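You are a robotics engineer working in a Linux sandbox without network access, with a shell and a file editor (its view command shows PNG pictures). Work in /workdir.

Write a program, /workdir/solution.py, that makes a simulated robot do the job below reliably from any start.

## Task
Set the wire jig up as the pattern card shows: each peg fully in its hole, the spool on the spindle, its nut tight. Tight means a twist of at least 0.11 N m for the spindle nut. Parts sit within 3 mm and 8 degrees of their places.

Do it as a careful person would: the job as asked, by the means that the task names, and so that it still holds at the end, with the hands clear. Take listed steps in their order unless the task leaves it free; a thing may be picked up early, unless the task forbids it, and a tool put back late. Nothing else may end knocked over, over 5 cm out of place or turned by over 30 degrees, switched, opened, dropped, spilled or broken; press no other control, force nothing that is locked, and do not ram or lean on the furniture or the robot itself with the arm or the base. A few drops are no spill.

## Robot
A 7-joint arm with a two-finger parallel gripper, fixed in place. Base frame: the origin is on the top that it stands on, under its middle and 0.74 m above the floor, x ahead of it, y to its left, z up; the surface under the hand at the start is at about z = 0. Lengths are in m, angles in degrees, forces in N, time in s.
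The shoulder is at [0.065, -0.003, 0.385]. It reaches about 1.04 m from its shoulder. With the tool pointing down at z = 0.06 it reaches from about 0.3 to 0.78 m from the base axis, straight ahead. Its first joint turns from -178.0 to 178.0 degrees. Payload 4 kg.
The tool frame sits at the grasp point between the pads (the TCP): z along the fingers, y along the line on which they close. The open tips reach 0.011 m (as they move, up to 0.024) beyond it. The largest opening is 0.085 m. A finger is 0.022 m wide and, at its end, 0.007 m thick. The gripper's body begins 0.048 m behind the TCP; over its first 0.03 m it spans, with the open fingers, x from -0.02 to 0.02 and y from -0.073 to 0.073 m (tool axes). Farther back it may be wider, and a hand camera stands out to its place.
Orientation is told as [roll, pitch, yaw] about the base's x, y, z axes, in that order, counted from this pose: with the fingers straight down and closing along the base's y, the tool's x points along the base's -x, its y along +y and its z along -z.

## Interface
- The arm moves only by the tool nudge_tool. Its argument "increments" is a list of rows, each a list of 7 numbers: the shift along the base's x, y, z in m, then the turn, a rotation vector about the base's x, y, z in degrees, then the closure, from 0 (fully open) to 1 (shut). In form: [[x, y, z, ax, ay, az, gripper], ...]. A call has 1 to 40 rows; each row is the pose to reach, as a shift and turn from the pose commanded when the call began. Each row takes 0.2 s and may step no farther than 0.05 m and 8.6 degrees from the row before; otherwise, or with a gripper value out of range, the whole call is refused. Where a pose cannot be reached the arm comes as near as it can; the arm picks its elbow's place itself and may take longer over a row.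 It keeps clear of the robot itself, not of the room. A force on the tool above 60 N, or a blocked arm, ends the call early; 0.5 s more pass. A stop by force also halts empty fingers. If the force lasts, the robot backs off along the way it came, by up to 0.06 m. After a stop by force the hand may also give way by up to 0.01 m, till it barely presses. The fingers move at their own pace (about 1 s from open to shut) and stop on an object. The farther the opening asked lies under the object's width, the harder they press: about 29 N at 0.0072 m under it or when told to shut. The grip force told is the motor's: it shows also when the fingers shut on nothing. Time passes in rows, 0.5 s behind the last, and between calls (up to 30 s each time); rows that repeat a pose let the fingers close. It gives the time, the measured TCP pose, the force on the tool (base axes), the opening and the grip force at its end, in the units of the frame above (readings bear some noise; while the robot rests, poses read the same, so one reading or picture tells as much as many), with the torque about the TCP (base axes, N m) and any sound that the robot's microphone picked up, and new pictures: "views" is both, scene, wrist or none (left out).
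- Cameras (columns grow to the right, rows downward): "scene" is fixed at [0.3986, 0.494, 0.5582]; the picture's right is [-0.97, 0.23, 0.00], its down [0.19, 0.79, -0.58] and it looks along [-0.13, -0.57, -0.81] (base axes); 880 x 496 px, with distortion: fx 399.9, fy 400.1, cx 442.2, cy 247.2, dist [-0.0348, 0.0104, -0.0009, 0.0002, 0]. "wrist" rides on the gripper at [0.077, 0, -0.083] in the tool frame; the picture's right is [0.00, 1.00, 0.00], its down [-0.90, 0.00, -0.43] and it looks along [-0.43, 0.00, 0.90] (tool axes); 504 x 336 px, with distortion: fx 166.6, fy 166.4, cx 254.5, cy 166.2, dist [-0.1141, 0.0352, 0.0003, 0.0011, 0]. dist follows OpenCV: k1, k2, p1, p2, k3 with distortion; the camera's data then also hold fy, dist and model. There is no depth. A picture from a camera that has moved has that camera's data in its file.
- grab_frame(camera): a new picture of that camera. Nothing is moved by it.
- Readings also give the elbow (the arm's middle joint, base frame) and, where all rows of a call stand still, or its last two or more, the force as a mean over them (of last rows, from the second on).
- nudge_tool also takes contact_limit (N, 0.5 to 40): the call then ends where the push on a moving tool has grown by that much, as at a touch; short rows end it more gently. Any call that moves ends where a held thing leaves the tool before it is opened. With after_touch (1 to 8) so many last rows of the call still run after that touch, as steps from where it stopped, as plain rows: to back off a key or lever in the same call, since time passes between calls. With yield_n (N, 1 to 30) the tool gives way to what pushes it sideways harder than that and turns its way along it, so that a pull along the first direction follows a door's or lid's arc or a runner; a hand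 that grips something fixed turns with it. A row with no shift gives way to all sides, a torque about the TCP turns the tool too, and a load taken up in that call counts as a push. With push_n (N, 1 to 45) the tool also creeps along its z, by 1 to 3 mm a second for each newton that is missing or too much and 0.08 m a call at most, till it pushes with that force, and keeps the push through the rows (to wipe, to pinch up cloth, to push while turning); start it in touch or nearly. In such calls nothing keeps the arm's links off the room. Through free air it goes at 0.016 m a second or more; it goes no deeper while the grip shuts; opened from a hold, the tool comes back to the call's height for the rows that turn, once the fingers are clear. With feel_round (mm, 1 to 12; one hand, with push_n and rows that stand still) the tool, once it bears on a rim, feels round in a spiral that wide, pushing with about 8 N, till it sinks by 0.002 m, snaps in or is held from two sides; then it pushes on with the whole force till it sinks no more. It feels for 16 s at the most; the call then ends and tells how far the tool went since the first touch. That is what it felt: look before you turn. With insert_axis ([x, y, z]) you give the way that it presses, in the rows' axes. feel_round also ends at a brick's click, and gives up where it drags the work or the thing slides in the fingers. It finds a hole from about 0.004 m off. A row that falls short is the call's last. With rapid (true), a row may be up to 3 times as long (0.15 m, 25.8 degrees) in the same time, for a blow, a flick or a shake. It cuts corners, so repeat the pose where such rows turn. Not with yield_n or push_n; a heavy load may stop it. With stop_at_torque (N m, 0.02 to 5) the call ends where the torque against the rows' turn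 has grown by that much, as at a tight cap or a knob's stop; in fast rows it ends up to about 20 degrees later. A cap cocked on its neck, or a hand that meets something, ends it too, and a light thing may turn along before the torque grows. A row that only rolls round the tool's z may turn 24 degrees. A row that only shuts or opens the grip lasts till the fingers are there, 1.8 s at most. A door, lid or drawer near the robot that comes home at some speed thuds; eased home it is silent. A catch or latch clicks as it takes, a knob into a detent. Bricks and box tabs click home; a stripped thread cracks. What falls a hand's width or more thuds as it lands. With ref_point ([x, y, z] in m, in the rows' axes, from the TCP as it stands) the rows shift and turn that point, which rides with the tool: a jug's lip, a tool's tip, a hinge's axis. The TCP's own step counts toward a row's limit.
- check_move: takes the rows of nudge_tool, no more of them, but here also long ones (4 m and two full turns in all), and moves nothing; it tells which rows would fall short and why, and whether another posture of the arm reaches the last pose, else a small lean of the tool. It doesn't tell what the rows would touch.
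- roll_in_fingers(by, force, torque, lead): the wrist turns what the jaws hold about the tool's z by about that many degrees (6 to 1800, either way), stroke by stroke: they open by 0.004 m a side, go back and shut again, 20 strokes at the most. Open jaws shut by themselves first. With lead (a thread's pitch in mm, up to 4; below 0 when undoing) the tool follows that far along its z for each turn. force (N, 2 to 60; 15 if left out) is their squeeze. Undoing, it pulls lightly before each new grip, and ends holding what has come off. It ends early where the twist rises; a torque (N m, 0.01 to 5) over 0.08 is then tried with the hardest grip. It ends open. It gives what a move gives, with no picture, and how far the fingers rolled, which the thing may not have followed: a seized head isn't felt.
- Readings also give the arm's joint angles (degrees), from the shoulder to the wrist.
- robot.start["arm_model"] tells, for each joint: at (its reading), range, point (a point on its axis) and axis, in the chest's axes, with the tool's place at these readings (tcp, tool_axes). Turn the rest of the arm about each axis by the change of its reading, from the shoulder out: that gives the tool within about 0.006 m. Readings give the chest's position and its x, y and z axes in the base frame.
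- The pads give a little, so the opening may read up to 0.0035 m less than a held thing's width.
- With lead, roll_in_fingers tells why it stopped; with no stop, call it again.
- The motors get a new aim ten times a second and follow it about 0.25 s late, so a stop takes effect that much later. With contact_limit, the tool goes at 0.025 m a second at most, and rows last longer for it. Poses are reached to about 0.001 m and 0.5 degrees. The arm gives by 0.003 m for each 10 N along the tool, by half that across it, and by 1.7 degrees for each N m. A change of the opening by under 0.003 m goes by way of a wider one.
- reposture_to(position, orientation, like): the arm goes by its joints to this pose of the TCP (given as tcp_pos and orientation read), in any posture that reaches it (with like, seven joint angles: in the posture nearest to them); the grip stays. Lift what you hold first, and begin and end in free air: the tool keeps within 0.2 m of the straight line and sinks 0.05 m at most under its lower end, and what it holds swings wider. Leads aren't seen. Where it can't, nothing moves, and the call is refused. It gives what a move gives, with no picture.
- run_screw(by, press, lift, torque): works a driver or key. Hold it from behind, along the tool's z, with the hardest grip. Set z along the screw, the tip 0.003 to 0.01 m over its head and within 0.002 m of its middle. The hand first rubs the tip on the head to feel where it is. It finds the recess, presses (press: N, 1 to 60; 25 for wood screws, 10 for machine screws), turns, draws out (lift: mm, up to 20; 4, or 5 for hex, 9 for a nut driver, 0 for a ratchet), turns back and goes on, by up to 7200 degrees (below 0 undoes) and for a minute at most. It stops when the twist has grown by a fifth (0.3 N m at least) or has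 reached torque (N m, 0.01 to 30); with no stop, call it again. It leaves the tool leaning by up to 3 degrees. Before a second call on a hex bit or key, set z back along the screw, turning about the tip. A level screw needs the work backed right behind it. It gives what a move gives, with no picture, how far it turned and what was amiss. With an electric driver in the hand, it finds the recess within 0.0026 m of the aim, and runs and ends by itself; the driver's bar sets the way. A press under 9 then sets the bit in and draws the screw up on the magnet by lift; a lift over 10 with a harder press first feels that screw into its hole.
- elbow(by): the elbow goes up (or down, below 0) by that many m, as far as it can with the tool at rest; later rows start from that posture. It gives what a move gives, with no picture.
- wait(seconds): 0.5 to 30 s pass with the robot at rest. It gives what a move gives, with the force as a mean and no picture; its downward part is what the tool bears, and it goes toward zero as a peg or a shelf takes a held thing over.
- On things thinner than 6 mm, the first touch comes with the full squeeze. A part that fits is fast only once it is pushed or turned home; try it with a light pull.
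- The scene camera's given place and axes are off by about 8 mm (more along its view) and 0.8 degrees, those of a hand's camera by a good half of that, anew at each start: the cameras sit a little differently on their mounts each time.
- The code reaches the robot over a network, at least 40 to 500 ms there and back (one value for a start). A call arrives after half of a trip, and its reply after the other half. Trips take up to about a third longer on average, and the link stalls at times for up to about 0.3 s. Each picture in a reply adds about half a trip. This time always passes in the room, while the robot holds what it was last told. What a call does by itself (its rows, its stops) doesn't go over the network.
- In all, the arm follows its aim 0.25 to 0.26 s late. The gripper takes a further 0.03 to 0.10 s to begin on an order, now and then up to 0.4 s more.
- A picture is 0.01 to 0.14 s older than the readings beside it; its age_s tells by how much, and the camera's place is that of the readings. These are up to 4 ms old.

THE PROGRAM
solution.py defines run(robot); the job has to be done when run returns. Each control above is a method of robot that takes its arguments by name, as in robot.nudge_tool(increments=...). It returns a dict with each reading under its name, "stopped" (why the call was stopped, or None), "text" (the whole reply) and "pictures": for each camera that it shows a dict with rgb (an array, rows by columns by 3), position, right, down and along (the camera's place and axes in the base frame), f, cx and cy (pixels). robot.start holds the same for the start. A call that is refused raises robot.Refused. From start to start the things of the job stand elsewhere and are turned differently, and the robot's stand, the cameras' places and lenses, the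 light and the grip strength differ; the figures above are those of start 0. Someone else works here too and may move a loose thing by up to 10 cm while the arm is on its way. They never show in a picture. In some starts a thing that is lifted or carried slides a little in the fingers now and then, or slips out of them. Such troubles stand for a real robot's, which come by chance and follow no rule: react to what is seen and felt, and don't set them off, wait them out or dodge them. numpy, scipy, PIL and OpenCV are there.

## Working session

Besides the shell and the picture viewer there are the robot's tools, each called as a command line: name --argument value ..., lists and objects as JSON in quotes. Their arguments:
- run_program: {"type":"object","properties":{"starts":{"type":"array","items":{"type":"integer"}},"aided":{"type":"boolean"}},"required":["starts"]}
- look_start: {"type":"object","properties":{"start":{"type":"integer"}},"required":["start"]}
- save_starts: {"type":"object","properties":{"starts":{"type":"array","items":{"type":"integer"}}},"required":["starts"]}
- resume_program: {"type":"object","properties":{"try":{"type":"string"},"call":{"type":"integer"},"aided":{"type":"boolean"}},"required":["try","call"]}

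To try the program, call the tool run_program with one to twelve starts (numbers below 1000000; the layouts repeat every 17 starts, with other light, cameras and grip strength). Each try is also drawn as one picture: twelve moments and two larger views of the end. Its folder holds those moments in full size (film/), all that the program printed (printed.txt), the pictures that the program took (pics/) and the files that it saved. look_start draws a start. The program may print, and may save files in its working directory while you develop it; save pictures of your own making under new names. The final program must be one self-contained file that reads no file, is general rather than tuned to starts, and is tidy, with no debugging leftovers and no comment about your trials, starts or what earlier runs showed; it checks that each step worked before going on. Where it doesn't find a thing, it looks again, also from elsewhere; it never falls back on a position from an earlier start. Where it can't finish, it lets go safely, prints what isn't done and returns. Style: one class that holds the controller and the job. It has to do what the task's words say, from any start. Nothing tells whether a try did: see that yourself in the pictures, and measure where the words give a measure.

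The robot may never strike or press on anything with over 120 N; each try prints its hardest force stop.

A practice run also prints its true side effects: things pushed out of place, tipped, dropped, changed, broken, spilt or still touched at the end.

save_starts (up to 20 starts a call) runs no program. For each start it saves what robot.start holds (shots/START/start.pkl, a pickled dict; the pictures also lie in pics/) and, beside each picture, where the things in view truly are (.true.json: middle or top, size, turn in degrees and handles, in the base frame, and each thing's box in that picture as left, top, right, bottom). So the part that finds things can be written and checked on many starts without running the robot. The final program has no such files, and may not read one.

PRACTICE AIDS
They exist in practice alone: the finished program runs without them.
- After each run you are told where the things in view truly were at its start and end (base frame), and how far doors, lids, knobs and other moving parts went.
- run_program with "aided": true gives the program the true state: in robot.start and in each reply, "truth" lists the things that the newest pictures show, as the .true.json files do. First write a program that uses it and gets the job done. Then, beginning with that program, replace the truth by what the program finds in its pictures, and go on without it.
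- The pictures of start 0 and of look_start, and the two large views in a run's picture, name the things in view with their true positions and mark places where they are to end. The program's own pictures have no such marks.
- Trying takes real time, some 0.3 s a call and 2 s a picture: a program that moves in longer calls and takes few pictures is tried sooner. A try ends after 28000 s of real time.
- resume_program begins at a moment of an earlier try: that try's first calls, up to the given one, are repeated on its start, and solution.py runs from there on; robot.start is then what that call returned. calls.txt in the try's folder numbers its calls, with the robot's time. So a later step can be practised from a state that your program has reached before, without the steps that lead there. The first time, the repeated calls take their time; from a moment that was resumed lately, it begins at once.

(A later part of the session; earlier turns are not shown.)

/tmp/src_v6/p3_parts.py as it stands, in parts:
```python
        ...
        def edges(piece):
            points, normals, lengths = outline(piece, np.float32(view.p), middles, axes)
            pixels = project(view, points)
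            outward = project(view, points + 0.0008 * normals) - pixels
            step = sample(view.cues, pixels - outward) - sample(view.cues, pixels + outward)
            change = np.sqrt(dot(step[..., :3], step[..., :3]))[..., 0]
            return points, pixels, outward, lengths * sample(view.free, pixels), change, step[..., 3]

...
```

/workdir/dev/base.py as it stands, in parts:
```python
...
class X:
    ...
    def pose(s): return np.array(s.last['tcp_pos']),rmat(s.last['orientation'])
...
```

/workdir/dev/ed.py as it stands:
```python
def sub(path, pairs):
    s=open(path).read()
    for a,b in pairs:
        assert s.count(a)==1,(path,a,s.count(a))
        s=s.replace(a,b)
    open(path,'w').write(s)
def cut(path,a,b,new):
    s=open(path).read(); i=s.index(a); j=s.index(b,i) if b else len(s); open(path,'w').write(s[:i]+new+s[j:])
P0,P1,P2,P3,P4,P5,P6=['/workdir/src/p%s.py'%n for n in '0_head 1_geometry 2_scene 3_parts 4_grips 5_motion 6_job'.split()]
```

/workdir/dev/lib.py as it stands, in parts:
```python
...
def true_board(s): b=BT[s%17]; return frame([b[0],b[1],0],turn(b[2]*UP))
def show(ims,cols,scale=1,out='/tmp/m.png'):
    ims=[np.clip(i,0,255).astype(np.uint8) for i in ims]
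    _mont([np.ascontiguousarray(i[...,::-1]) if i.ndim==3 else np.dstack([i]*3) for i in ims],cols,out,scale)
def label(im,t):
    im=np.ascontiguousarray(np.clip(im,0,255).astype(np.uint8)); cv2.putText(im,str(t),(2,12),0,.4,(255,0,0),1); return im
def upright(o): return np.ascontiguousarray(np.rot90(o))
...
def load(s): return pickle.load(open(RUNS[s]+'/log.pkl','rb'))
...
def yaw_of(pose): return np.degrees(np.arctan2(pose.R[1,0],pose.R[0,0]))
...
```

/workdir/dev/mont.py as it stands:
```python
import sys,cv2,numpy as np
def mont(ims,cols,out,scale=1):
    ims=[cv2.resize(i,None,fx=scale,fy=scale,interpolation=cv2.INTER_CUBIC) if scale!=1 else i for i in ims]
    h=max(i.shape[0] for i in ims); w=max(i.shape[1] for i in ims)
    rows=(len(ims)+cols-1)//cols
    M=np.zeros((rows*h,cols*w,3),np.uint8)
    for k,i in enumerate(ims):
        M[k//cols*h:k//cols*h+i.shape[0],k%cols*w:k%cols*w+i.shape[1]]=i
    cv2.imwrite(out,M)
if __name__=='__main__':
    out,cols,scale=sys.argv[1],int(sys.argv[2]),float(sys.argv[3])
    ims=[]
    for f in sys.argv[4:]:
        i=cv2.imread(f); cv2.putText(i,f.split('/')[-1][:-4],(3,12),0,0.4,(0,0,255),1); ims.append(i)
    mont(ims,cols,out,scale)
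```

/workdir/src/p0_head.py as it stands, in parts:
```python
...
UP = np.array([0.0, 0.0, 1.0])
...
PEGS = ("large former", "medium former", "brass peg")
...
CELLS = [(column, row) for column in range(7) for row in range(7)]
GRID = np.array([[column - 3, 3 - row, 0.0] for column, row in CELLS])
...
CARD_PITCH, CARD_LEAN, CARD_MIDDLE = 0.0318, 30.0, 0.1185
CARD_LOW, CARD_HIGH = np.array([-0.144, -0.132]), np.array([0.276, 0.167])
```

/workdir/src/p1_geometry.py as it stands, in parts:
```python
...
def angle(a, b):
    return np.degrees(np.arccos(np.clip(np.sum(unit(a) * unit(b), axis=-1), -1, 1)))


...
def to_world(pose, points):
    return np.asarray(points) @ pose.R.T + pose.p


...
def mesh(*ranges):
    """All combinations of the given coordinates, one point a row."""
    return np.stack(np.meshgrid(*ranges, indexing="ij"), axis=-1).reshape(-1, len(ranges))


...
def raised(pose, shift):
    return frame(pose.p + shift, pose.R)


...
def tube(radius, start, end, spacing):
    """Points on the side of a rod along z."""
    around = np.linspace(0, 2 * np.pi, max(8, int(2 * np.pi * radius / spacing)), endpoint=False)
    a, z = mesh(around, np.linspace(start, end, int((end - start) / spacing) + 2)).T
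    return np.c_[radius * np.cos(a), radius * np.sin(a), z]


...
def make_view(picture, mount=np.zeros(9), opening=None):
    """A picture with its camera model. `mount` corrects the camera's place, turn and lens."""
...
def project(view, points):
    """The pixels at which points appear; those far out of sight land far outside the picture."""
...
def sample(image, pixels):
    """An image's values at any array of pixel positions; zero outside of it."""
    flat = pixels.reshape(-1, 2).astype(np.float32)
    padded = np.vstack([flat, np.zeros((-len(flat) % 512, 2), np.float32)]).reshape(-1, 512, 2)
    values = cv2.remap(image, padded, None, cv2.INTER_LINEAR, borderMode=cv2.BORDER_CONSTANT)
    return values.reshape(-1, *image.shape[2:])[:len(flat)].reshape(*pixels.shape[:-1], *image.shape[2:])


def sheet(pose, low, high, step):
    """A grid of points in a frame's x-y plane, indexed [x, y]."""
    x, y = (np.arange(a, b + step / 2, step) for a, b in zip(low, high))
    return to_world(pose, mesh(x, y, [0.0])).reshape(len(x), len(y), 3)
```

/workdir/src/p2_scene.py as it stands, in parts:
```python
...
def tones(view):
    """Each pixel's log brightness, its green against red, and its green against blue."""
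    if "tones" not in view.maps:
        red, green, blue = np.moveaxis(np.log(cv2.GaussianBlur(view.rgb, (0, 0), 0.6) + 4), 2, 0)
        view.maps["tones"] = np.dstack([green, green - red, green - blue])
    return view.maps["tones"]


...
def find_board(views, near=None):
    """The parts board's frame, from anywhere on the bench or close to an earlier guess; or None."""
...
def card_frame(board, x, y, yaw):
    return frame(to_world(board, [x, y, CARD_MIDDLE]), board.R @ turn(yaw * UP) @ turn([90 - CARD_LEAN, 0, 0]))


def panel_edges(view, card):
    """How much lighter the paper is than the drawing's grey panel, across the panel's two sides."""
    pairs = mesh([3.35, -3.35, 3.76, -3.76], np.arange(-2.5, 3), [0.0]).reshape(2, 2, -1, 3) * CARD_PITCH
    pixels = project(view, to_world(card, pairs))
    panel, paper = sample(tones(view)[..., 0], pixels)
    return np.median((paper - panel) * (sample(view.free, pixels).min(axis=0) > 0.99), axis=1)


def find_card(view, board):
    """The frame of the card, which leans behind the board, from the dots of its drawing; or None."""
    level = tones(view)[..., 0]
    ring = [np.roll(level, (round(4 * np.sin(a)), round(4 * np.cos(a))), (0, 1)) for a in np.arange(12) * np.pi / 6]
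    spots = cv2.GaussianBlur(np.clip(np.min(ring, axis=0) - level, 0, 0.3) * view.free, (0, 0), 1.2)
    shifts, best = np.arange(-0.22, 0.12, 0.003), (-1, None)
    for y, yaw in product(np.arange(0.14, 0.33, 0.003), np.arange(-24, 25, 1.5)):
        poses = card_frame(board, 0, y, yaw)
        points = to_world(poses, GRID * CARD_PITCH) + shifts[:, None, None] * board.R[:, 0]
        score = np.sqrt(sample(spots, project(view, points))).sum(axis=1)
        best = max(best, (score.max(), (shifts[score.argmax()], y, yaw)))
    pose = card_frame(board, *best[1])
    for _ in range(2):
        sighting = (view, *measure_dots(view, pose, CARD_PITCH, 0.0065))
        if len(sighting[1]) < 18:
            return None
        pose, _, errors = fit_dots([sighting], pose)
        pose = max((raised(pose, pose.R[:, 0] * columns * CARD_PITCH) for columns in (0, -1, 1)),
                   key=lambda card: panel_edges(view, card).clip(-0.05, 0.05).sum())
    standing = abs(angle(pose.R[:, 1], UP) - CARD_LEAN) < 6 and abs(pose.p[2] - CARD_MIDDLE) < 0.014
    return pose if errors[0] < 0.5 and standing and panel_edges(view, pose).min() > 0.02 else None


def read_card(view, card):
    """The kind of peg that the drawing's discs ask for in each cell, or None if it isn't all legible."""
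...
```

```bash
cd /workdir && cat >> dev/lib.py <<'E'
def pic(f):
    j=json.load(open(f.replace('.png','.json'))); j['rgb']=cv2.imread(f)[...,::-1].copy(); return j
def pics_of(d): return sorted(glob.glob(glob.glob('/workdir/runs/'+d+'*')[0]+'/pics/*.png'),key=lambda f:(int(os.path.basename(f).split('_')[0]),f))
E
cat > /tmp/a.py <<'E'
exec(open('/workdir/dev/lib.py').read())
fs=pics_of('031_start170015'); print(len(fs))
b=find_board([make_view(pic(fs[0]))]); print('board',b.p,yaw_of(b))
V=[make_view(pic(f),np.zeros(9),.0853) for f in fs[2:22]]
b=find_board(V[:2],b); print('board',b.p,yaw_of(b))
for i,v in enumerate(V[2:14]):
    c=find_card(v,b); r=c and read_card(v,c); print(i,c and (c.p,round(yaw_of(c))),r and len(r))
show([label(v.rgb,i-2) for i,v in enumerate(V[:6])],3,.9)
E
python /tmp/a.py
```

```text
225
board [0.476 0.152 0.   ] -135.9
board [0.474 0.152 0.   ] -135.00000000000003
0 None None
1 None None
2 None None
3 None None
4 None None
5 None None
6 None None
7 None None
8 None None
9 None None
10 None None
11 None None
```

View /tmp/m.png

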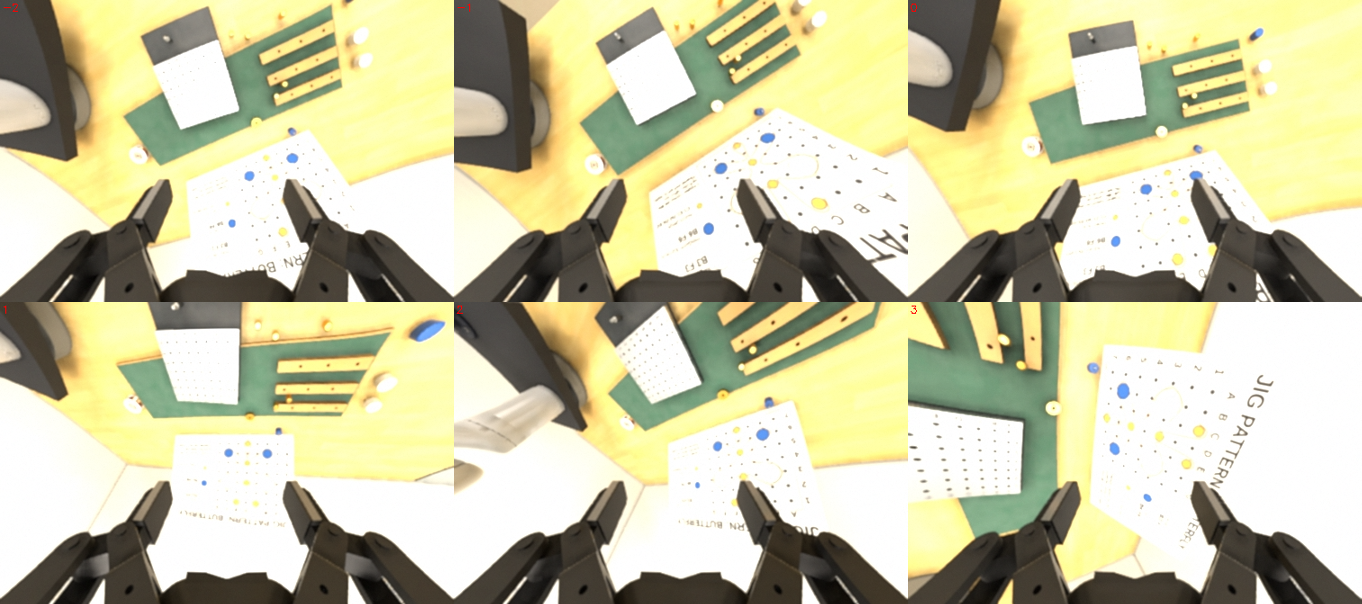

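save_starts --starts '[170015,6001,6002,6003,6004,6005,6006,6007,6008,6009,6010,6011,6012,6013,6014,6015,6016,6017,6018,6019]'

```text
shots/170015: start.pkl, pics/000_scene.true.json, pics/000_wrist.true.json
shots/6001: start.pkl, pics/000_scene.true.json, pics/000_wrist.true.json
shots/6002: start.pkl, pics/000_scene.true.json, pics/000_wrist.true.json
shots/6003: start.pkl, pics/000_scene.true.json, pics/000_wrist.true.json
shots/6004: start.pkl, pics/000_scene.true.json, pics/000_wrist.true.json
shots/6005: start.pkl, pics/000_scene.true.json, pics/000_wrist.true.json
shots/6006: start.pkl, pics/000_scene.true.json, pics/000_wrist.true.json
shots/6007: start.pkl, pics/000_scene.true.json, pics/000_wrist.true.json
shots/6008: start.pkl, pics/000_scene.true.json, pics/000_wrist.true.json
shots/6009: start.pkl, pics/000_scene.true.json, pics/000_wrist.true.json
shots/6010: start.pkl, pics/000_scene.true.json, pics/000_wrist.true.json
shots/6011: start.pkl, pics/000_scene.true.json, pics/000_wrist.true.json
shots/6012: start.pkl, pics/000_scene.true.json, pics/000_wrist.true.json
shots/6013: start.pkl, pics/000_scene.true.json, pics/000_wrist.true.json
shots/6014: start.pkl, pics/000_scene.true.json, pics/000_wrist.true.json
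shots/6015: start.pkl, pics/000_scene.true.json, pics/000_wrist.true.json
shots/6016: start.pkl, pics/000_scene.true.json, pics/000_wrist.true.json
shots/6017: start.pkl, pics/000_scene.true.json, pics/000_wrist.true.json
shots/6018: start.pkl, pics/000_scene.true.json, pics/000_wrist.true.json
shots/6019: start.pkl, pics/000_scene.true.json, pics/000_wrist.true.json
```

save_starts --starts '[6020,6021,6022,6023,6024,6025,6026,6027,6028,6029,6030,6031,6032,6033,6034,6035,6036,6037,6038,6039]'

```text
shots/6020: start.pkl, pics/000_scene.true.json, pics/000_wrist.true.json
shots/6021: start.pkl, pics/000_scene.true.json, pics/000_wrist.true.json
shots/6022: start.pkl, pics/000_scene.true.json, pics/000_wrist.true.json
shots/6023: start.pkl, pics/000_scene.true.json, pics/000_wrist.true.json
shots/6024: start.pkl, pics/000_scene.true.json, pics/000_wrist.true.json
shots/6025: start.pkl, pics/000_scene.true.json, pics/000_wrist.true.json
shots/6026: start.pkl, pics/000_scene.true.json, pics/000_wrist.true.json
shots/6027: start.pkl, pics/000_scene.true.json, pics/000_wrist.true.json
shots/6028: start.pkl, pics/000_scene.true.json, pics/000_wrist.true.json
shots/6029: start.pkl, pics/000_scene.true.json, pics/000_wrist.true.json
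shots/6030: start.pkl, pics/000_scene.true.json, pics/000_wrist.true.json
shots/6031: start.pkl, pics/000_scene.true.json, pics/000_wrist.true.json
shots/6032: start.pkl, pics/000_scene.true.json, pics/000_wrist.true.json
shots/6033: start.pkl, pics/000_scene.true.json, pics/000_wrist.true.json
shots/6034: start.pkl, pics/000_scene.true.json, pics/000_wrist.true.json
shots/6035: start.pkl, pics/000_scene.true.json, pics/000_wrist.true.json
shots/6036: start.pkl, pics/000_scene.true.json, pics/000_wrist.true.json
shots/6037: start.pkl, pics/000_scene.true.json, pics/000_wrist.true.json
shots/6038: start.pkl, pics/000_scene.true.json, pics/000_wrist.true.json
shots/6039: start.pkl, pics/000_scene.true.json, pics/000_wrist.true.json
```

save_starts --starts '[6040,6041,6042,6043,6044,6045,6046,6047,6048,6049,6050,6051,6052,6053,6054,6055,6056,6057,6058,6059]'

```text
shots/6040: start.pkl, pics/000_scene.true.json, pics/000_wrist.true.json
shots/6041: start.pkl, pics/000_scene.true.json, pics/000_wrist.true.json
shots/6042: start.pkl, pics/000_scene.true.json, pics/000_wrist.true.json
shots/6043: start.pkl, pics/000_scene.true.json, pics/000_wrist.true.json
shots/6044: start.pkl, pics/000_scene.true.json, pics/000_wrist.true.json
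shots/6045: start.pkl, pics/000_scene.true.json, pics/000_wrist.true.json
start 6046: the simulator could not run this start; take another
shots/6047: start.pkl, pics/000_scene.true.json, pics/000_wrist.true.json
shots/6048: start.pkl, pics/000_scene.true.json, pics/000_wrist.true.json
shots/6049: start.pkl, pics/000_scene.true.json, pics/000_wrist.true.json
shots/6050: start.pkl, pics/000_scene.true.json, pics/000_wrist.true.json
shots/6051: start.pkl, pics/000_scene.true.json, pics/000_wrist.true.json
shots/6052: start.pkl, pics/000_scene.true.json, pics/000_wrist.true.json
shots/6053: start.pkl, pics/000_scene.true.json, pics/000_wrist.true.json
shots/6054: start.pkl, pics/000_scene.true.json, pics/000_wrist.true.json
shots/6055: start.pkl, pics/000_scene.true.json, pics/000_wrist.true.json
shots/6056: start.pkl, pics/000_scene.true.json, pics/000_wrist.true.json
shots/6057: start.pkl, pics/000_scene.true.json, pics/000_wrist.true.json
shots/6058: start.pkl, pics/000_scene.true.json, pics/000_wrist.true.json
shots/6059: start.pkl, pics/000_scene.true.json, pics/000_wrist.true.json
```

save_starts --starts '[6060,6061,6062,6063,6064,6065,6066,6067,6068,6069,6070,6071,6072,6073,6074,6075,6076,6077,6078,6079]'

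```text
shots/6060: start.pkl, pics/000_scene.true.json, pics/000_wrist.true.json
shots/6061: start.pkl, pics/000_scene.true.json, pics/000_wrist.true.json
shots/6062: start.pkl, pics/000_scene.true.json, pics/000_wrist.true.json
shots/6063: start.pkl, pics/000_scene.true.json, pics/000_wrist.true.json
shots/6064: start.pkl, pics/000_scene.true.json, pics/000_wrist.true.json
shots/6065: start.pkl, pics/000_scene.true.json, pics/000_wrist.true.json
shots/6066: start.pkl, pics/000_scene.true.json, pics/000_wrist.true.json
shots/6067: start.pkl, pics/000_scene.true.json, pics/000_wrist.true.json
shots/6068: start.pkl, pics/000_scene.true.json, pics/000_wrist.true.json
shots/6069: start.pkl, pics/000_scene.true.json, pics/000_wrist.true.json
shots/6070: start.pkl, pics/000_scene.true.json, pics/000_wrist.true.json
shots/6071: start.pkl, pics/000_scene.true.json, pics/000_wrist.true.json
shots/6072: start.pkl, pics/000_scene.true.json, pics/000_wrist.true.json
shots/6073: start.pkl, pics/000_scene.true.json, pics/000_wrist.true.json
shots/6074: start.pkl, pics/000_scene.true.json, pics/000_wrist.true.json
shots/6075: start.pkl, pics/000_scene.true.json, pics/000_wrist.true.json
shots/6076: start.pkl, pics/000_scene.true.json, pics/000_wrist.true.json
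shots/6077: start.pkl, pics/000_scene.true.json, pics/000_wrist.true.json
shots/6078: start.pkl, pics/000_scene.true.json, pics/000_wrist.true.json
shots/6079: start.pkl, pics/000_scene.true.json, pics/000_wrist.true.json
```

save_starts --starts '[6080,6081,6082,6083,6084,6085,6086,6087,6088,6089,6090,6091,6092,6093,6094,6095,6096,6097,6098,6099]'

```text
shots/6080: start.pkl, pics/000_scene.true.json, pics/000_wrist.true.json
shots/6081: start.pkl, pics/000_scene.true.json, pics/000_wrist.true.json
shots/6082: start.pkl, pics/000_scene.true.json, pics/000_wrist.true.json
shots/6083: start.pkl, pics/000_scene.true.json, pics/000_wrist.true.json
shots/6084: start.pkl, pics/000_scene.true.json, pics/000_wrist.true.json
shots/6085: start.pkl, pics/000_scene.true.json, pics/000_wrist.true.json
shots/6086: start.pkl, pics/000_scene.true.json, pics/000_wrist.true.json
shots/6087: start.pkl, pics/000_scene.true.json, pics/000_wrist.true.json
shots/6088: start.pkl, pics/000_scene.true.json, pics/000_wrist.true.json
shots/6089: start.pkl, pics/000_scene.true.json, pics/000_wrist.true.json
shots/6090: start.pkl, pics/000_scene.true.json, pics/000_wrist.true.json
shots/6091: start.pkl, pics/000_scene.true.json, pics/000_wrist.true.json
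shots/6092: start.pkl, pics/000_scene.true.json, pics/000_wrist.true.json
shots/6093: start.pkl, pics/000_scene.true.json, pics/000_wrist.true.json
shots/6094: start.pkl, pics/000_scene.true.json, pics/000_wrist.true.json
shots/6095: start.pkl, pics/000_scene.true.json, pics/000_wrist.true.json
shots/6096: start.pkl, pics/000_scene.true.json, pics/000_wrist.true.json
shots/6097: start.pkl, pics/000_scene.true.json, pics/000_wrist.true.json
shots/6098: start.pkl, pics/000_scene.true.json, pics/000_wrist.true.json
shots/6099: start.pkl, pics/000_scene.true.json, pics/000_wrist.true.json
```

```bash
cd /workdir && cat > dev/expo.py <<'E'
exec(open('/workdir/dev/lib.py').read())
F={}
for f in sorted(glob.glob('/workdir/runs/*/pics/000_wrist.png')):
    d=f.split('/')[3]
    if not d.startswith(('022','023','024','025')): F.setdefault(int(d.split('start')[1]),f)
for f in glob.glob('/workdir/shots/*/pics/000_wrist.png'): F[int(f.split('/')[3])]=f
rows=[]
for s,f in F.items():
    im=cv2.imread(f)[...,::-1].astype(float); top=im[:190]
    r,g,b=np.moveaxis(top+1,2,0); wood=(r/b>1.3)&(g/b>1.2)&(r>=g-3)
    w=np.median(top[wood],axis=0) if wood.sum()>500 else np.zeros(3)
    rows.append((s,*w,(top.min(2)>250).mean(),(top.max(2)>252).mean(),np.median(im[310:,230:280]),im.mean()))
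A=np.array(rows); A=A[np.argsort(A[:,2])]; np.set_printoptions(precision=2)
print(len(A),'wood G percentiles',np.percentile(A[:,2],[0,2,10,50,90,95,98,100])); print(A[:6]); print(A[-12:])
show([label(cv2.imread(F[int(s)])[...,::-1],int(s)) for s in np.r_[A[:4,0],A[-8:,0]]],4,.65)
E
python dev/expo.py
```

```text
177 wood G percentiles [127.   131.04 149.   177.   208.4  220.6  225.48 254.  ]
[[  14.    141.    127.     96.      0.      0.     15.    116.13]
 [6078.    143.    129.     98.      0.      0.     22.    116.52]
 [6076.    158.    129.     94.      0.      0.    150.    117.75]
 [   0.    146.    130.     98.      0.      0.     27.    116.1 ]
 [6047.    148.    132.     96.      0.      0.     17.    116.38]
 [6029.    151.    133.     88.      0.      0.     24.    111.71]]
[[170016.      252.      220.      147.        0.01      0.31     35.      164.88]
 [  6002.      246.      220.      156.        0.1       0.34     40.      174.83]
 [   252.      238.      220.      163.        0.04      0.14     37.      166.58]
 [    17.      237.      223.      154.        0.03      0.14     38.      172.11]
 [  6044.      244.      224.      158.        0.06      0.23     36.      167.63]
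 [  6004.      253.      225.      156.        0.11      0.29     33.      158.5 ]
 [  6079.      247.      225.      147.        0.23      0.4      41.      175.29]
 [  5003.      247.      225.      152.        0.04      0.18     41.      173.42]
 [   232.      254.      226.      143.        0.04      0.23     33.      155.65]
 [  6022.      255.      226.      148.        0.05      0.61     38.      174.23]
 [  6039.      254.      230.      146.        0.03      0.57     34.      169.69]
 [  6025.      255.      254.      173.        0.06      0.65     37.      183.79]]
```

View /tmp/m.png

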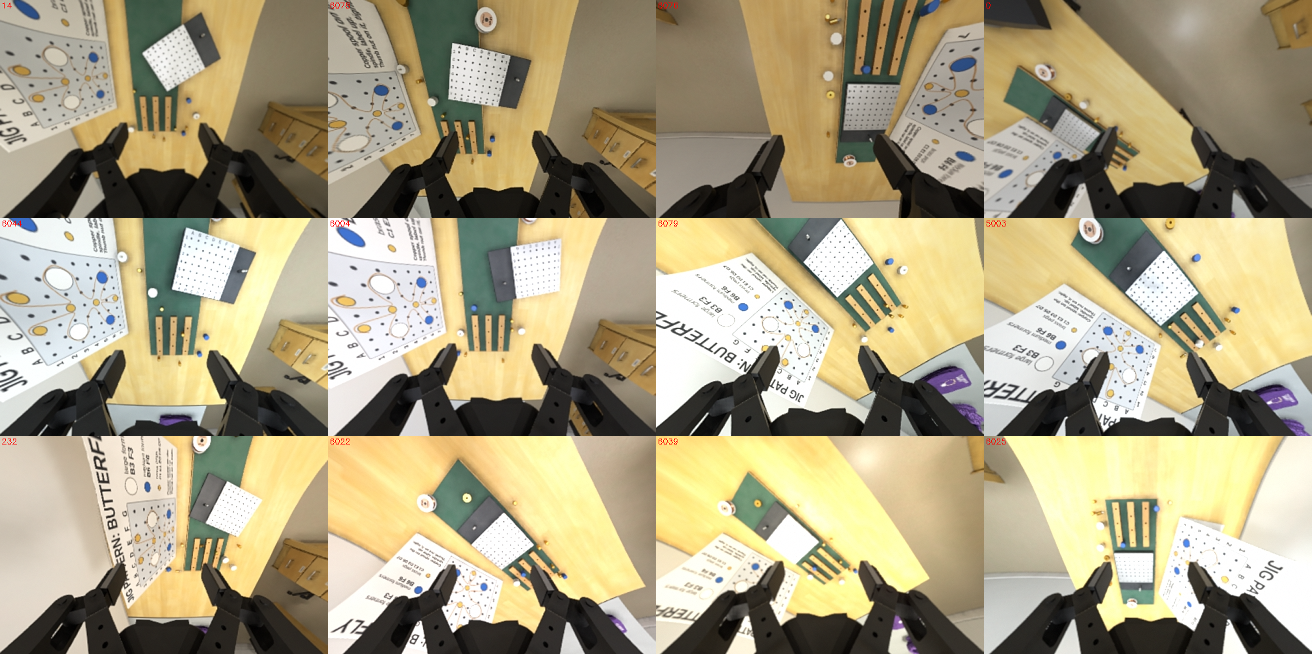

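```bash
cd /workdir && cat >> dev/expo.py <<'E'
print(A[A[:,0]==170015]); B=A[np.argsort(-A[:,5])]; print(B[:14][:,[0,2,4,5,6,7]])
fs=pics_of('031_start170015')
show([label(cv2.resize(pic(f)['rgb'],(504,336)),os.path.basename(f)) for f in fs[:2]+fs[8:18]],4,.68)
print([int(np.median(pic(f)['rgb'][320:,230:280])) for f in fs[1:40]])
E
python dev/expo.py | tail -16
```

```text
[[170015.      217.      192.      144.        0.01      0.32     51.      166.39]]
[[  6025.      254.        0.06      0.65     37.      183.79]
 [  6022.      226.        0.05      0.61     38.      174.23]
 [  6039.      230.        0.03      0.57     34.      169.69]
 [  6079.      225.        0.23      0.4      41.      175.29]
 [  6002.      220.        0.1       0.34     40.      174.83]
 [  6065.      208.        0.04      0.32     32.      161.5 ]
 [170015.      192.        0.01      0.32     51.      166.39]
 [170016.      220.        0.01      0.31     35.      164.88]
 [170014.      217.        0.06      0.31     39.      162.72]
 [  6004.      225.        0.11      0.29     33.      158.5 ]
 [  6040.      184.        0.01      0.28     38.      159.32]
 [170000.      200.        0.02      0.26     35.      164.22]
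 [  6086.      168.        0.        0.26     28.      139.78]
 [    13.      202.        0.03      0.25     39.      163.25]]
[52, 62, 70, 69, 51, 53, 58, 51, 52, 57, 53, 53, 53, 49, 60, 57, 42, 51, 51, 72, 58, 46, 50, 58, 57, 50, 53, 51, 59, 51, 51, 51, 56, 79, 63, 49, 53, 50, 51]
```

View /tmp/m.png

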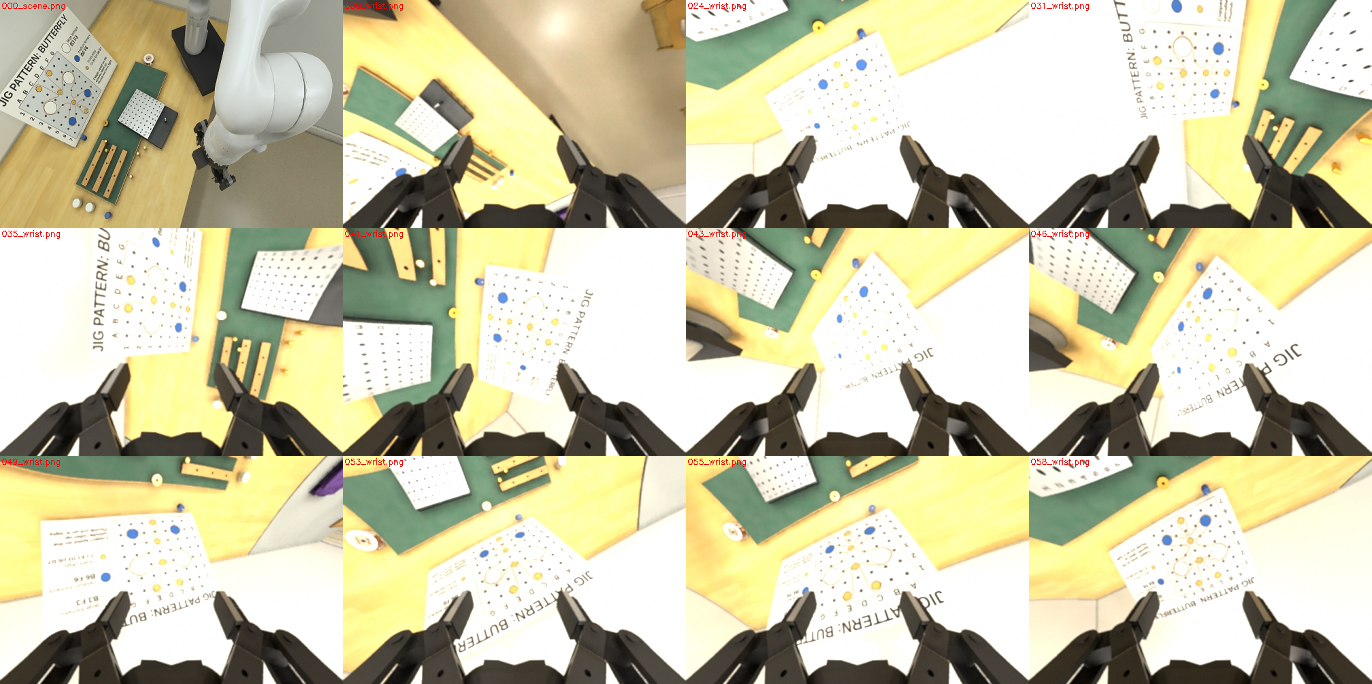

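```bash
cd /workdir && cp -r src /tmp/src_v7 && cat > dev/mk_cards.py <<'E'
exec(open('/workdir/dev/lib.py').read())
S=[]; seen=set()
for f in sorted(glob.glob('/workdir/runs/0[123]*/log.pkl')):
    d=f.split('/')[-2]; s=int(d.split('start')[1])
    if s in seen: continue
    try: D=pickle.load(open(f,'rb')); X=[x for x in D['snaps'] if x['stack'][-1:]==['read_pattern']][:2]
    except Exception: continue
    seen.add(s); S+=[(s,'n',x['pic']) for x in X]
for f in pics_of('031_start170015')[5:70]:
    p=pic(f); c=card_frame(true_board(170015),-.06,.22,0); v=make_view(p); 
    if np.linalg.norm(project(v,c.p)-[254,128])<25: p['rgb']=cv2.imencode('.png',p['rgb'])[1]; S.append((170015,'o',p))
for k in('011','016','019'):
    p=pic('/workdir/runs/026_start221/pics/%s_wrist.png'%k); p['rgb']=cv2.imencode('.png',p['rgb'])[1]; S.append((221,'n',p))
pickle.dump(S,open('/workdir/dev/cards.pkl','wb')); print(len(S),sum(t=='o' for _,t,_ in S))
E
python dev/mk_cards.py; cat >> dev/lib.py <<'E'
PATTERN={(1,2):PEGS[0],(5,2):PEGS[0],(1,5):PEGS[1],(5,5):PEGS[1],(2,0):PEGS[2],(4,0):PEGS[2],(3,2):PEGS[2],(3,4):PEGS[2],(3,6):PEGS[2]}
def wood_of(im):
    r,g,b=np.moveaxis(im[:190]+1.,2,0); w=(r/b>1.3)&(g/b>1.25)&(r>=g-3); return np.median(im[:190][w],axis=0) if w.sum()>300 else np.array([200,177,115.])
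def brightened(im,blue): return np.clip(im*(blue/wood_of(im)[2]),0,255).round()
def card_sets():
    for s,t,p in pickle.load(open('/workdir/dev/cards.pkl','rb')):
        im=cv2.imdecode(p['rgb'],1)
        for tag,rgb in [(t,im)]+([('b',brightened(im,175))] if t=='n' else []): yield s,tag,make_view(dict(p,rgb=rgb),np.zeros(9),.0853)
E
cat > dev/t_card.py <<'E'
exec(open('/workdir/dev/lib.py').read())
from collections import Counter
C=Counter(); bad=[]; keep=[]
for i,(s,tag,v) in enumerate(card_sets()):
    c=find_card(v,true_board(s)); r=c and read_card(v,c); keep.append(c)
    k='nocard' if not c else 'unread' if not r else 'ok' if r==PATTERN else 'WRONG'; C[tag,k]+=1
    if k!='ok': bad.append((k,label(v.rgb,'%d %d %s %s'%(i,s,tag,k))))
print(sorted(C.items())); pickle.dump(keep,open('/tmp/cardposes.pkl','wb'))
bad.sort(key=lambda b:b[0]); show([b[1] for b in bad[:12]],4,.68)
E
time python dev/t_card.py
```

```text
167 48
[(('b', 'nocard'), 119), (('n', 'nocard'), 2), (('n', 'ok'), 101), (('n', 'unread'), 16), (('o', 'nocard'), 48)]
real	2m36.858s
user	2m36.749s
sys	0m0.196s
```

```bash
cd /workdir && cat > /tmp/a.py <<'E'
exec(open('/workdir/dev/lib.py').read())
K=pickle.load(open('/tmp/cardposes.pkl','rb')); ims=[]
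for (s,tag,v),c in zip(card_sets(),K):
    if c:
        P=sheet(c,(-.2,-.19),(.33,.2),.0016); im=upright(sample(v.rgb,project(v,P))).clip(0,255).astype(np.uint8)
        f=lambda x,y:(int((x+.2)/.0016),int((.2-y)/.0016)); cv2.rectangle(im,f(*CARD_LOW),f(*CARD_HIGH),(255,0,255),1); ims.append(label(im,s))
show(ims[::10],4,1)
E
python /tmp/a.py
```

```text
(no output)
```

View /tmp/m.png

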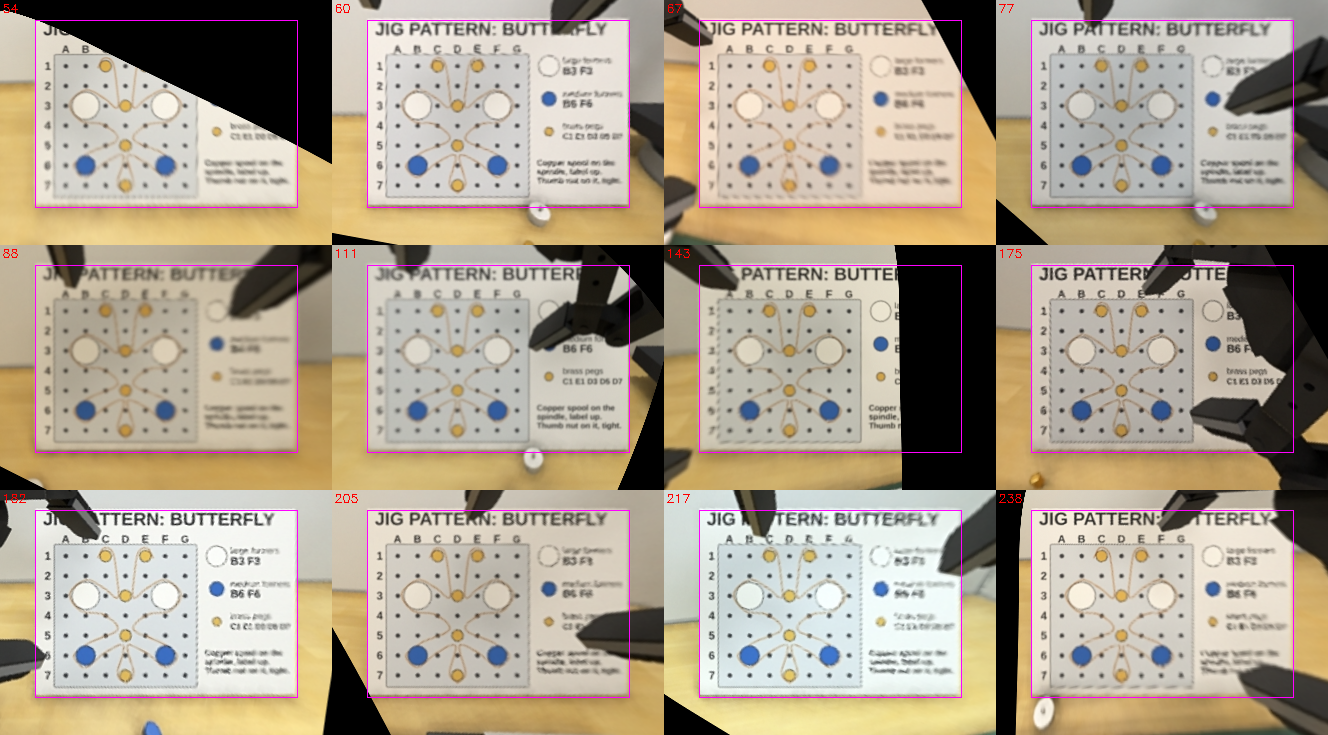

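```bash
cd /workdir && cat > /tmp/e.py <<'E'
exec(open('/workdir/dev/ed.py').read())
cut(P2,'def panel_edges(','def find_card(','''def paper_corner(view, card):
    """How much yellower the bench is than the paper, across the weaker of the card's left and lower edges."""
    along, steps = np.arange(0.012, 0.07, 0.008), []
    for order in ([0, 1, 2], [1, 0, 2]):
        pairs = mesh([-0.009, 0.007], along, [0.0])[:, order].reshape(2, -1, 3) + [*CARD_LOW, 0]
        pixels = project(view, to_world(card, pairs))
        bench, paper = sample(tones(view)[..., 2], pixels)
        steps.append(np.percentile((bench - paper) * (sample(view.free, pixels).min(axis=0) > 0.99), 65))
    return min(steps)


''')
sub(P2,[('''        pose = max((raised(pose, pose.R[:, 0] * columns * CARD_PITCH) for columns in (0, -1, 1)),
                   key=lambda card: panel_edges(view, card).clip(-0.05, 0.05).sum())
    standing = abs(angle(pose.R[:, 1], UP) - CARD_LEAN) < 6 and abs(pose.p[2] - CARD_MIDDLE) < 0.014
    return pose if errors[0] < 0.5 and standing and panel_edges(view, pose).min() > 0.02 else None
''','''        pose = max((raised(pose, pose.R @ cells * CARD_PITCH) for cells in mesh((0, -1, 1), (0, -1, 1), [0])),
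                   key=partial(paper_corner, view))
    standing = abs(angle(pose.R[:, 1], UP) - CARD_LEAN) < 6 and abs(pose.p[2] - CARD_MIDDLE) < 0.025
    return pose if errors[0] < 0.5 and standing and paper_corner(view, pose) > 0.1 else None
''')])
E
python /tmp/e.py; cat >> dev/t_card.py <<'E'
Fe={}
for (s,tag,v),c in zip(card_sets(),keep):
    if not c: continue
    px=lambda o:project(v,to_world(c,(GRID*CARD_PITCH)[:,None]+o)); rings,mid=[px(tube(r,0,0,.003)) for r in(.009,.001)]
    if sample(v.free,rings).min()<.99: continue
    panel=np.median(sample(tones(v),px(np.array([[.5,.5,0]])*CARD_PITCH)),axis=0); I,O=[np.median(sample(tones(v),a),axis=1)-panel for a in(mid,rings)]
    d=O[:,0]-I[:,0]
    for cell,i,o,dd in zip(CELLS,I,O,d): Fe.setdefault((PATTERN.get(cell,'-'),tag),[]).append((i[2],o[2],dd,dd/np.median(d)))
for k in sorted(Fe): a=np.array(Fe[k]); print(k,len(a),*[np.percentile(a[:,j],[0,2,50,98,100]).round(2) for j in range(4)])
E
time python dev/t_card.py
```

```text
[(('b', 'WRONG'), 2), (('b', 'nocard'), 9), (('b', 'ok'), 92), (('b', 'unread'), 16), (('n', 'nocard'), 10), (('n', 'ok'), 95), (('n', 'unread'), 14), (('o', 'WRONG'), 2), (('o', 'ok'), 27), (('o', 'unread'), 19)]
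('-', 'b') 3800 [-0.12 -0.08  0.03  0.17  0.27] [-0.   -0.   -0.    0.    0.03] [0.   0.16 0.57 0.97 1.15] [0.01 0.56 1.07 1.97 2.89]
('-', 'n') 3800 [-0.08 -0.05  0.    0.12  0.2 ] [-0.02 -0.01 -0.    0.03  0.04] [0.24 0.41 0.76 1.12 1.23] [0.51 0.73 1.05 1.53 1.98]
('-', 'o') 1520 [0.   0.02 0.05 0.12 0.15] [-0.05 -0.03  0.    0.03  0.06] [0.   0.06 0.28 0.61 0.82] [0.03 0.33 1.1  2.65 4.63]
('brass peg', 'b') 475 [0.52 0.56 0.66 0.78 0.81] [0.13 0.16 0.26 0.36 0.39] [-0.3  -0.18 -0.09  0.    0.  ] [-0.43 -0.33 -0.16  0.    0.  ]
('brass peg', 'n') 475 [0.58 0.63 0.69 0.72 0.74] [0.17 0.19 0.25 0.31 0.33] [-0.31 -0.19 -0.11 -0.03  0.  ] [-0.34 -0.25 -0.16 -0.07  0.01]
('brass peg', 'o') 190 [0.49 0.6  0.71 0.75 0.77] [0.18 0.19 0.26 0.32 0.33] [-0.1  -0.08 -0.03  0.01  0.03] [-0.36 -0.3  -0.11  0.05  0.14]
('large former', 'b') 190 [-0. -0.  0.  0.  0.] [-0. -0.  0.  0.  0.] [-0.  0.  0.  0.  0.] [-0.  0.  0.  0.  0.]
('large former', 'n') 190 [-0.07 -0.02  0.02  0.04  0.04] [-0.07 -0.02  0.02  0.04  0.04] [-0.01 -0.    0.    0.01  0.01] [-0.01 -0.01  0.    0.01  0.01]
('large former', 'o') 76 [-0.06 -0.05 -0.    0.    0.  ] [-0.05 -0.05 -0.    0.    0.  ] [-0. -0.  0.  0.  0.] [-0.01 -0.01  0.    0.02  0.02]
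('medium former', 'b') 190 [-0.59 -0.58 -0.48 -0.36 -0.33] [-0.58 -0.57 -0.49 -0.37 -0.33] [-0.04 -0.03 -0.01  0.    0.01] [-0.12 -0.09 -0.02  0.    0.02]
('medium former', 'n') 190 [-0.57 -0.57 -0.55 -0.52 -0.51] [-0.57 -0.56 -0.54 -0.5  -0.48] [-0.04 -0.03 -0.01  0.    0.01] [-0.05 -0.05 -0.01  0.    0.01]
('medium former', 'o') 76 [-0.51 -0.51 -0.46 -0.42 -0.4 ] [-0.48 -0.48 -0.43 -0.37 -0.37] [-0.03 -0.03 -0.01  0.02  0.02] [-0.16 -0.14 -0.05  0.1   0.13]
real	2m56.702s
user	2m55.387s
sys	0m0.246s
```

View /tmp/m.png

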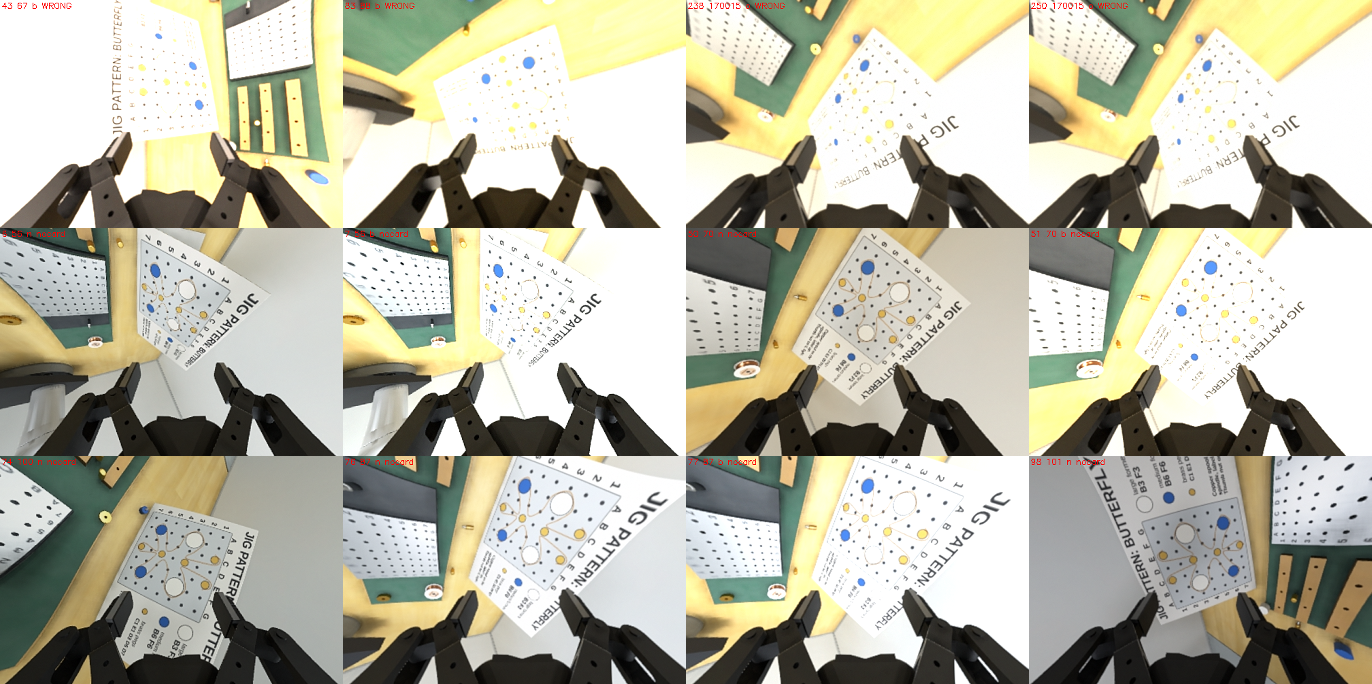

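```bash
cd /workdir; ls; cat mk.sh; wc -l src/*; diff /tmp/src_v7/p2_scene.py src/p2_scene.py
```

```text
__pycache__
dev
mk.sh
pics
runs
shots
solution.py
src
start0
#!/bin/bash
cd /workdir; cat src/p[0-9]*.py $@ > solution.py; python -m py_compile solution.py && wc -l solution.py
    66 src/p0_head.py
   257 src/p1_geometry.py
   250 src/p2_scene.py
   269 src/p3_parts.py
   121 src/p4_grips.py
   316 src/p5_motion.py
   623 src/p6_job.py
  1902 total
193,198c193,201
< def panel_edges(view, card):
<     """How much lighter the paper is than the drawing's grey panel, across the panel's two sides."""
<     pairs = mesh([3.35, -3.35, 3.76, -3.76], np.arange(-2.5, 3), [0.0]).reshape(2, 2, -1, 3) * CARD_PITCH
<     pixels = project(view, to_world(card, pairs))
<     panel, paper = sample(tones(view)[..., 0], pixels)
<     return np.median((paper - panel) * (sample(view.free, pixels).min(axis=0) > 0.99), axis=1)
---
> def paper_corner(view, card):
>     """How much yellower the bench is than the paper, across the weaker of the card's left and lower edges."""
>     along, steps = np.arange(0.012, 0.07, 0.008), []
>     for order in ([0, 1, 2], [1, 0, 2]):
>         pairs = mesh([-0.009, 0.007], along, [0.0])[:, order].reshape(2, -1, 3) + [*CARD_LOW, 0]
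>         pixels = project(view, to_world(card, pairs))
>         bench, paper = sample(tones(view)[..., 2], pixels)
>         steps.append(np.percentile((bench - paper) * (sample(view.free, pixels).min(axis=0) > 0.99), 65))
>     return min(steps)
218,221c221,224
<         pose = max((raised(pose, pose.R[:, 0] * columns * CARD_PITCH) for columns in (0, -1, 1)),
<                    key=lambda card: panel_edges(view, card).clip(-0.05, 0.05).sum())
<     standing = abs(angle(pose.R[:, 1], UP) - CARD_LEAN) < 6 and abs(pose.p[2] - CARD_MIDDLE) < 0.014
<     return pose if errors[0] < 0.5 and standing and panel_edges(view, pose).min() > 0.02 else None
---
>         pose = max((raised(pose, pose.R @ cells * CARD_PITCH) for cells in mesh((0, -1, 1), (0, -1, 1), [0])),
>                    key=partial(paper_corner, view))
>     standing = abs(angle(pose.R[:, 1], UP) - CARD_LEAN) < 6 and abs(pose.p[2] - CARD_MIDDLE) < 0.025
>     return pose if errors[0] < 0.5 and standing and paper_corner(view, pose) > 0.1 else None
```

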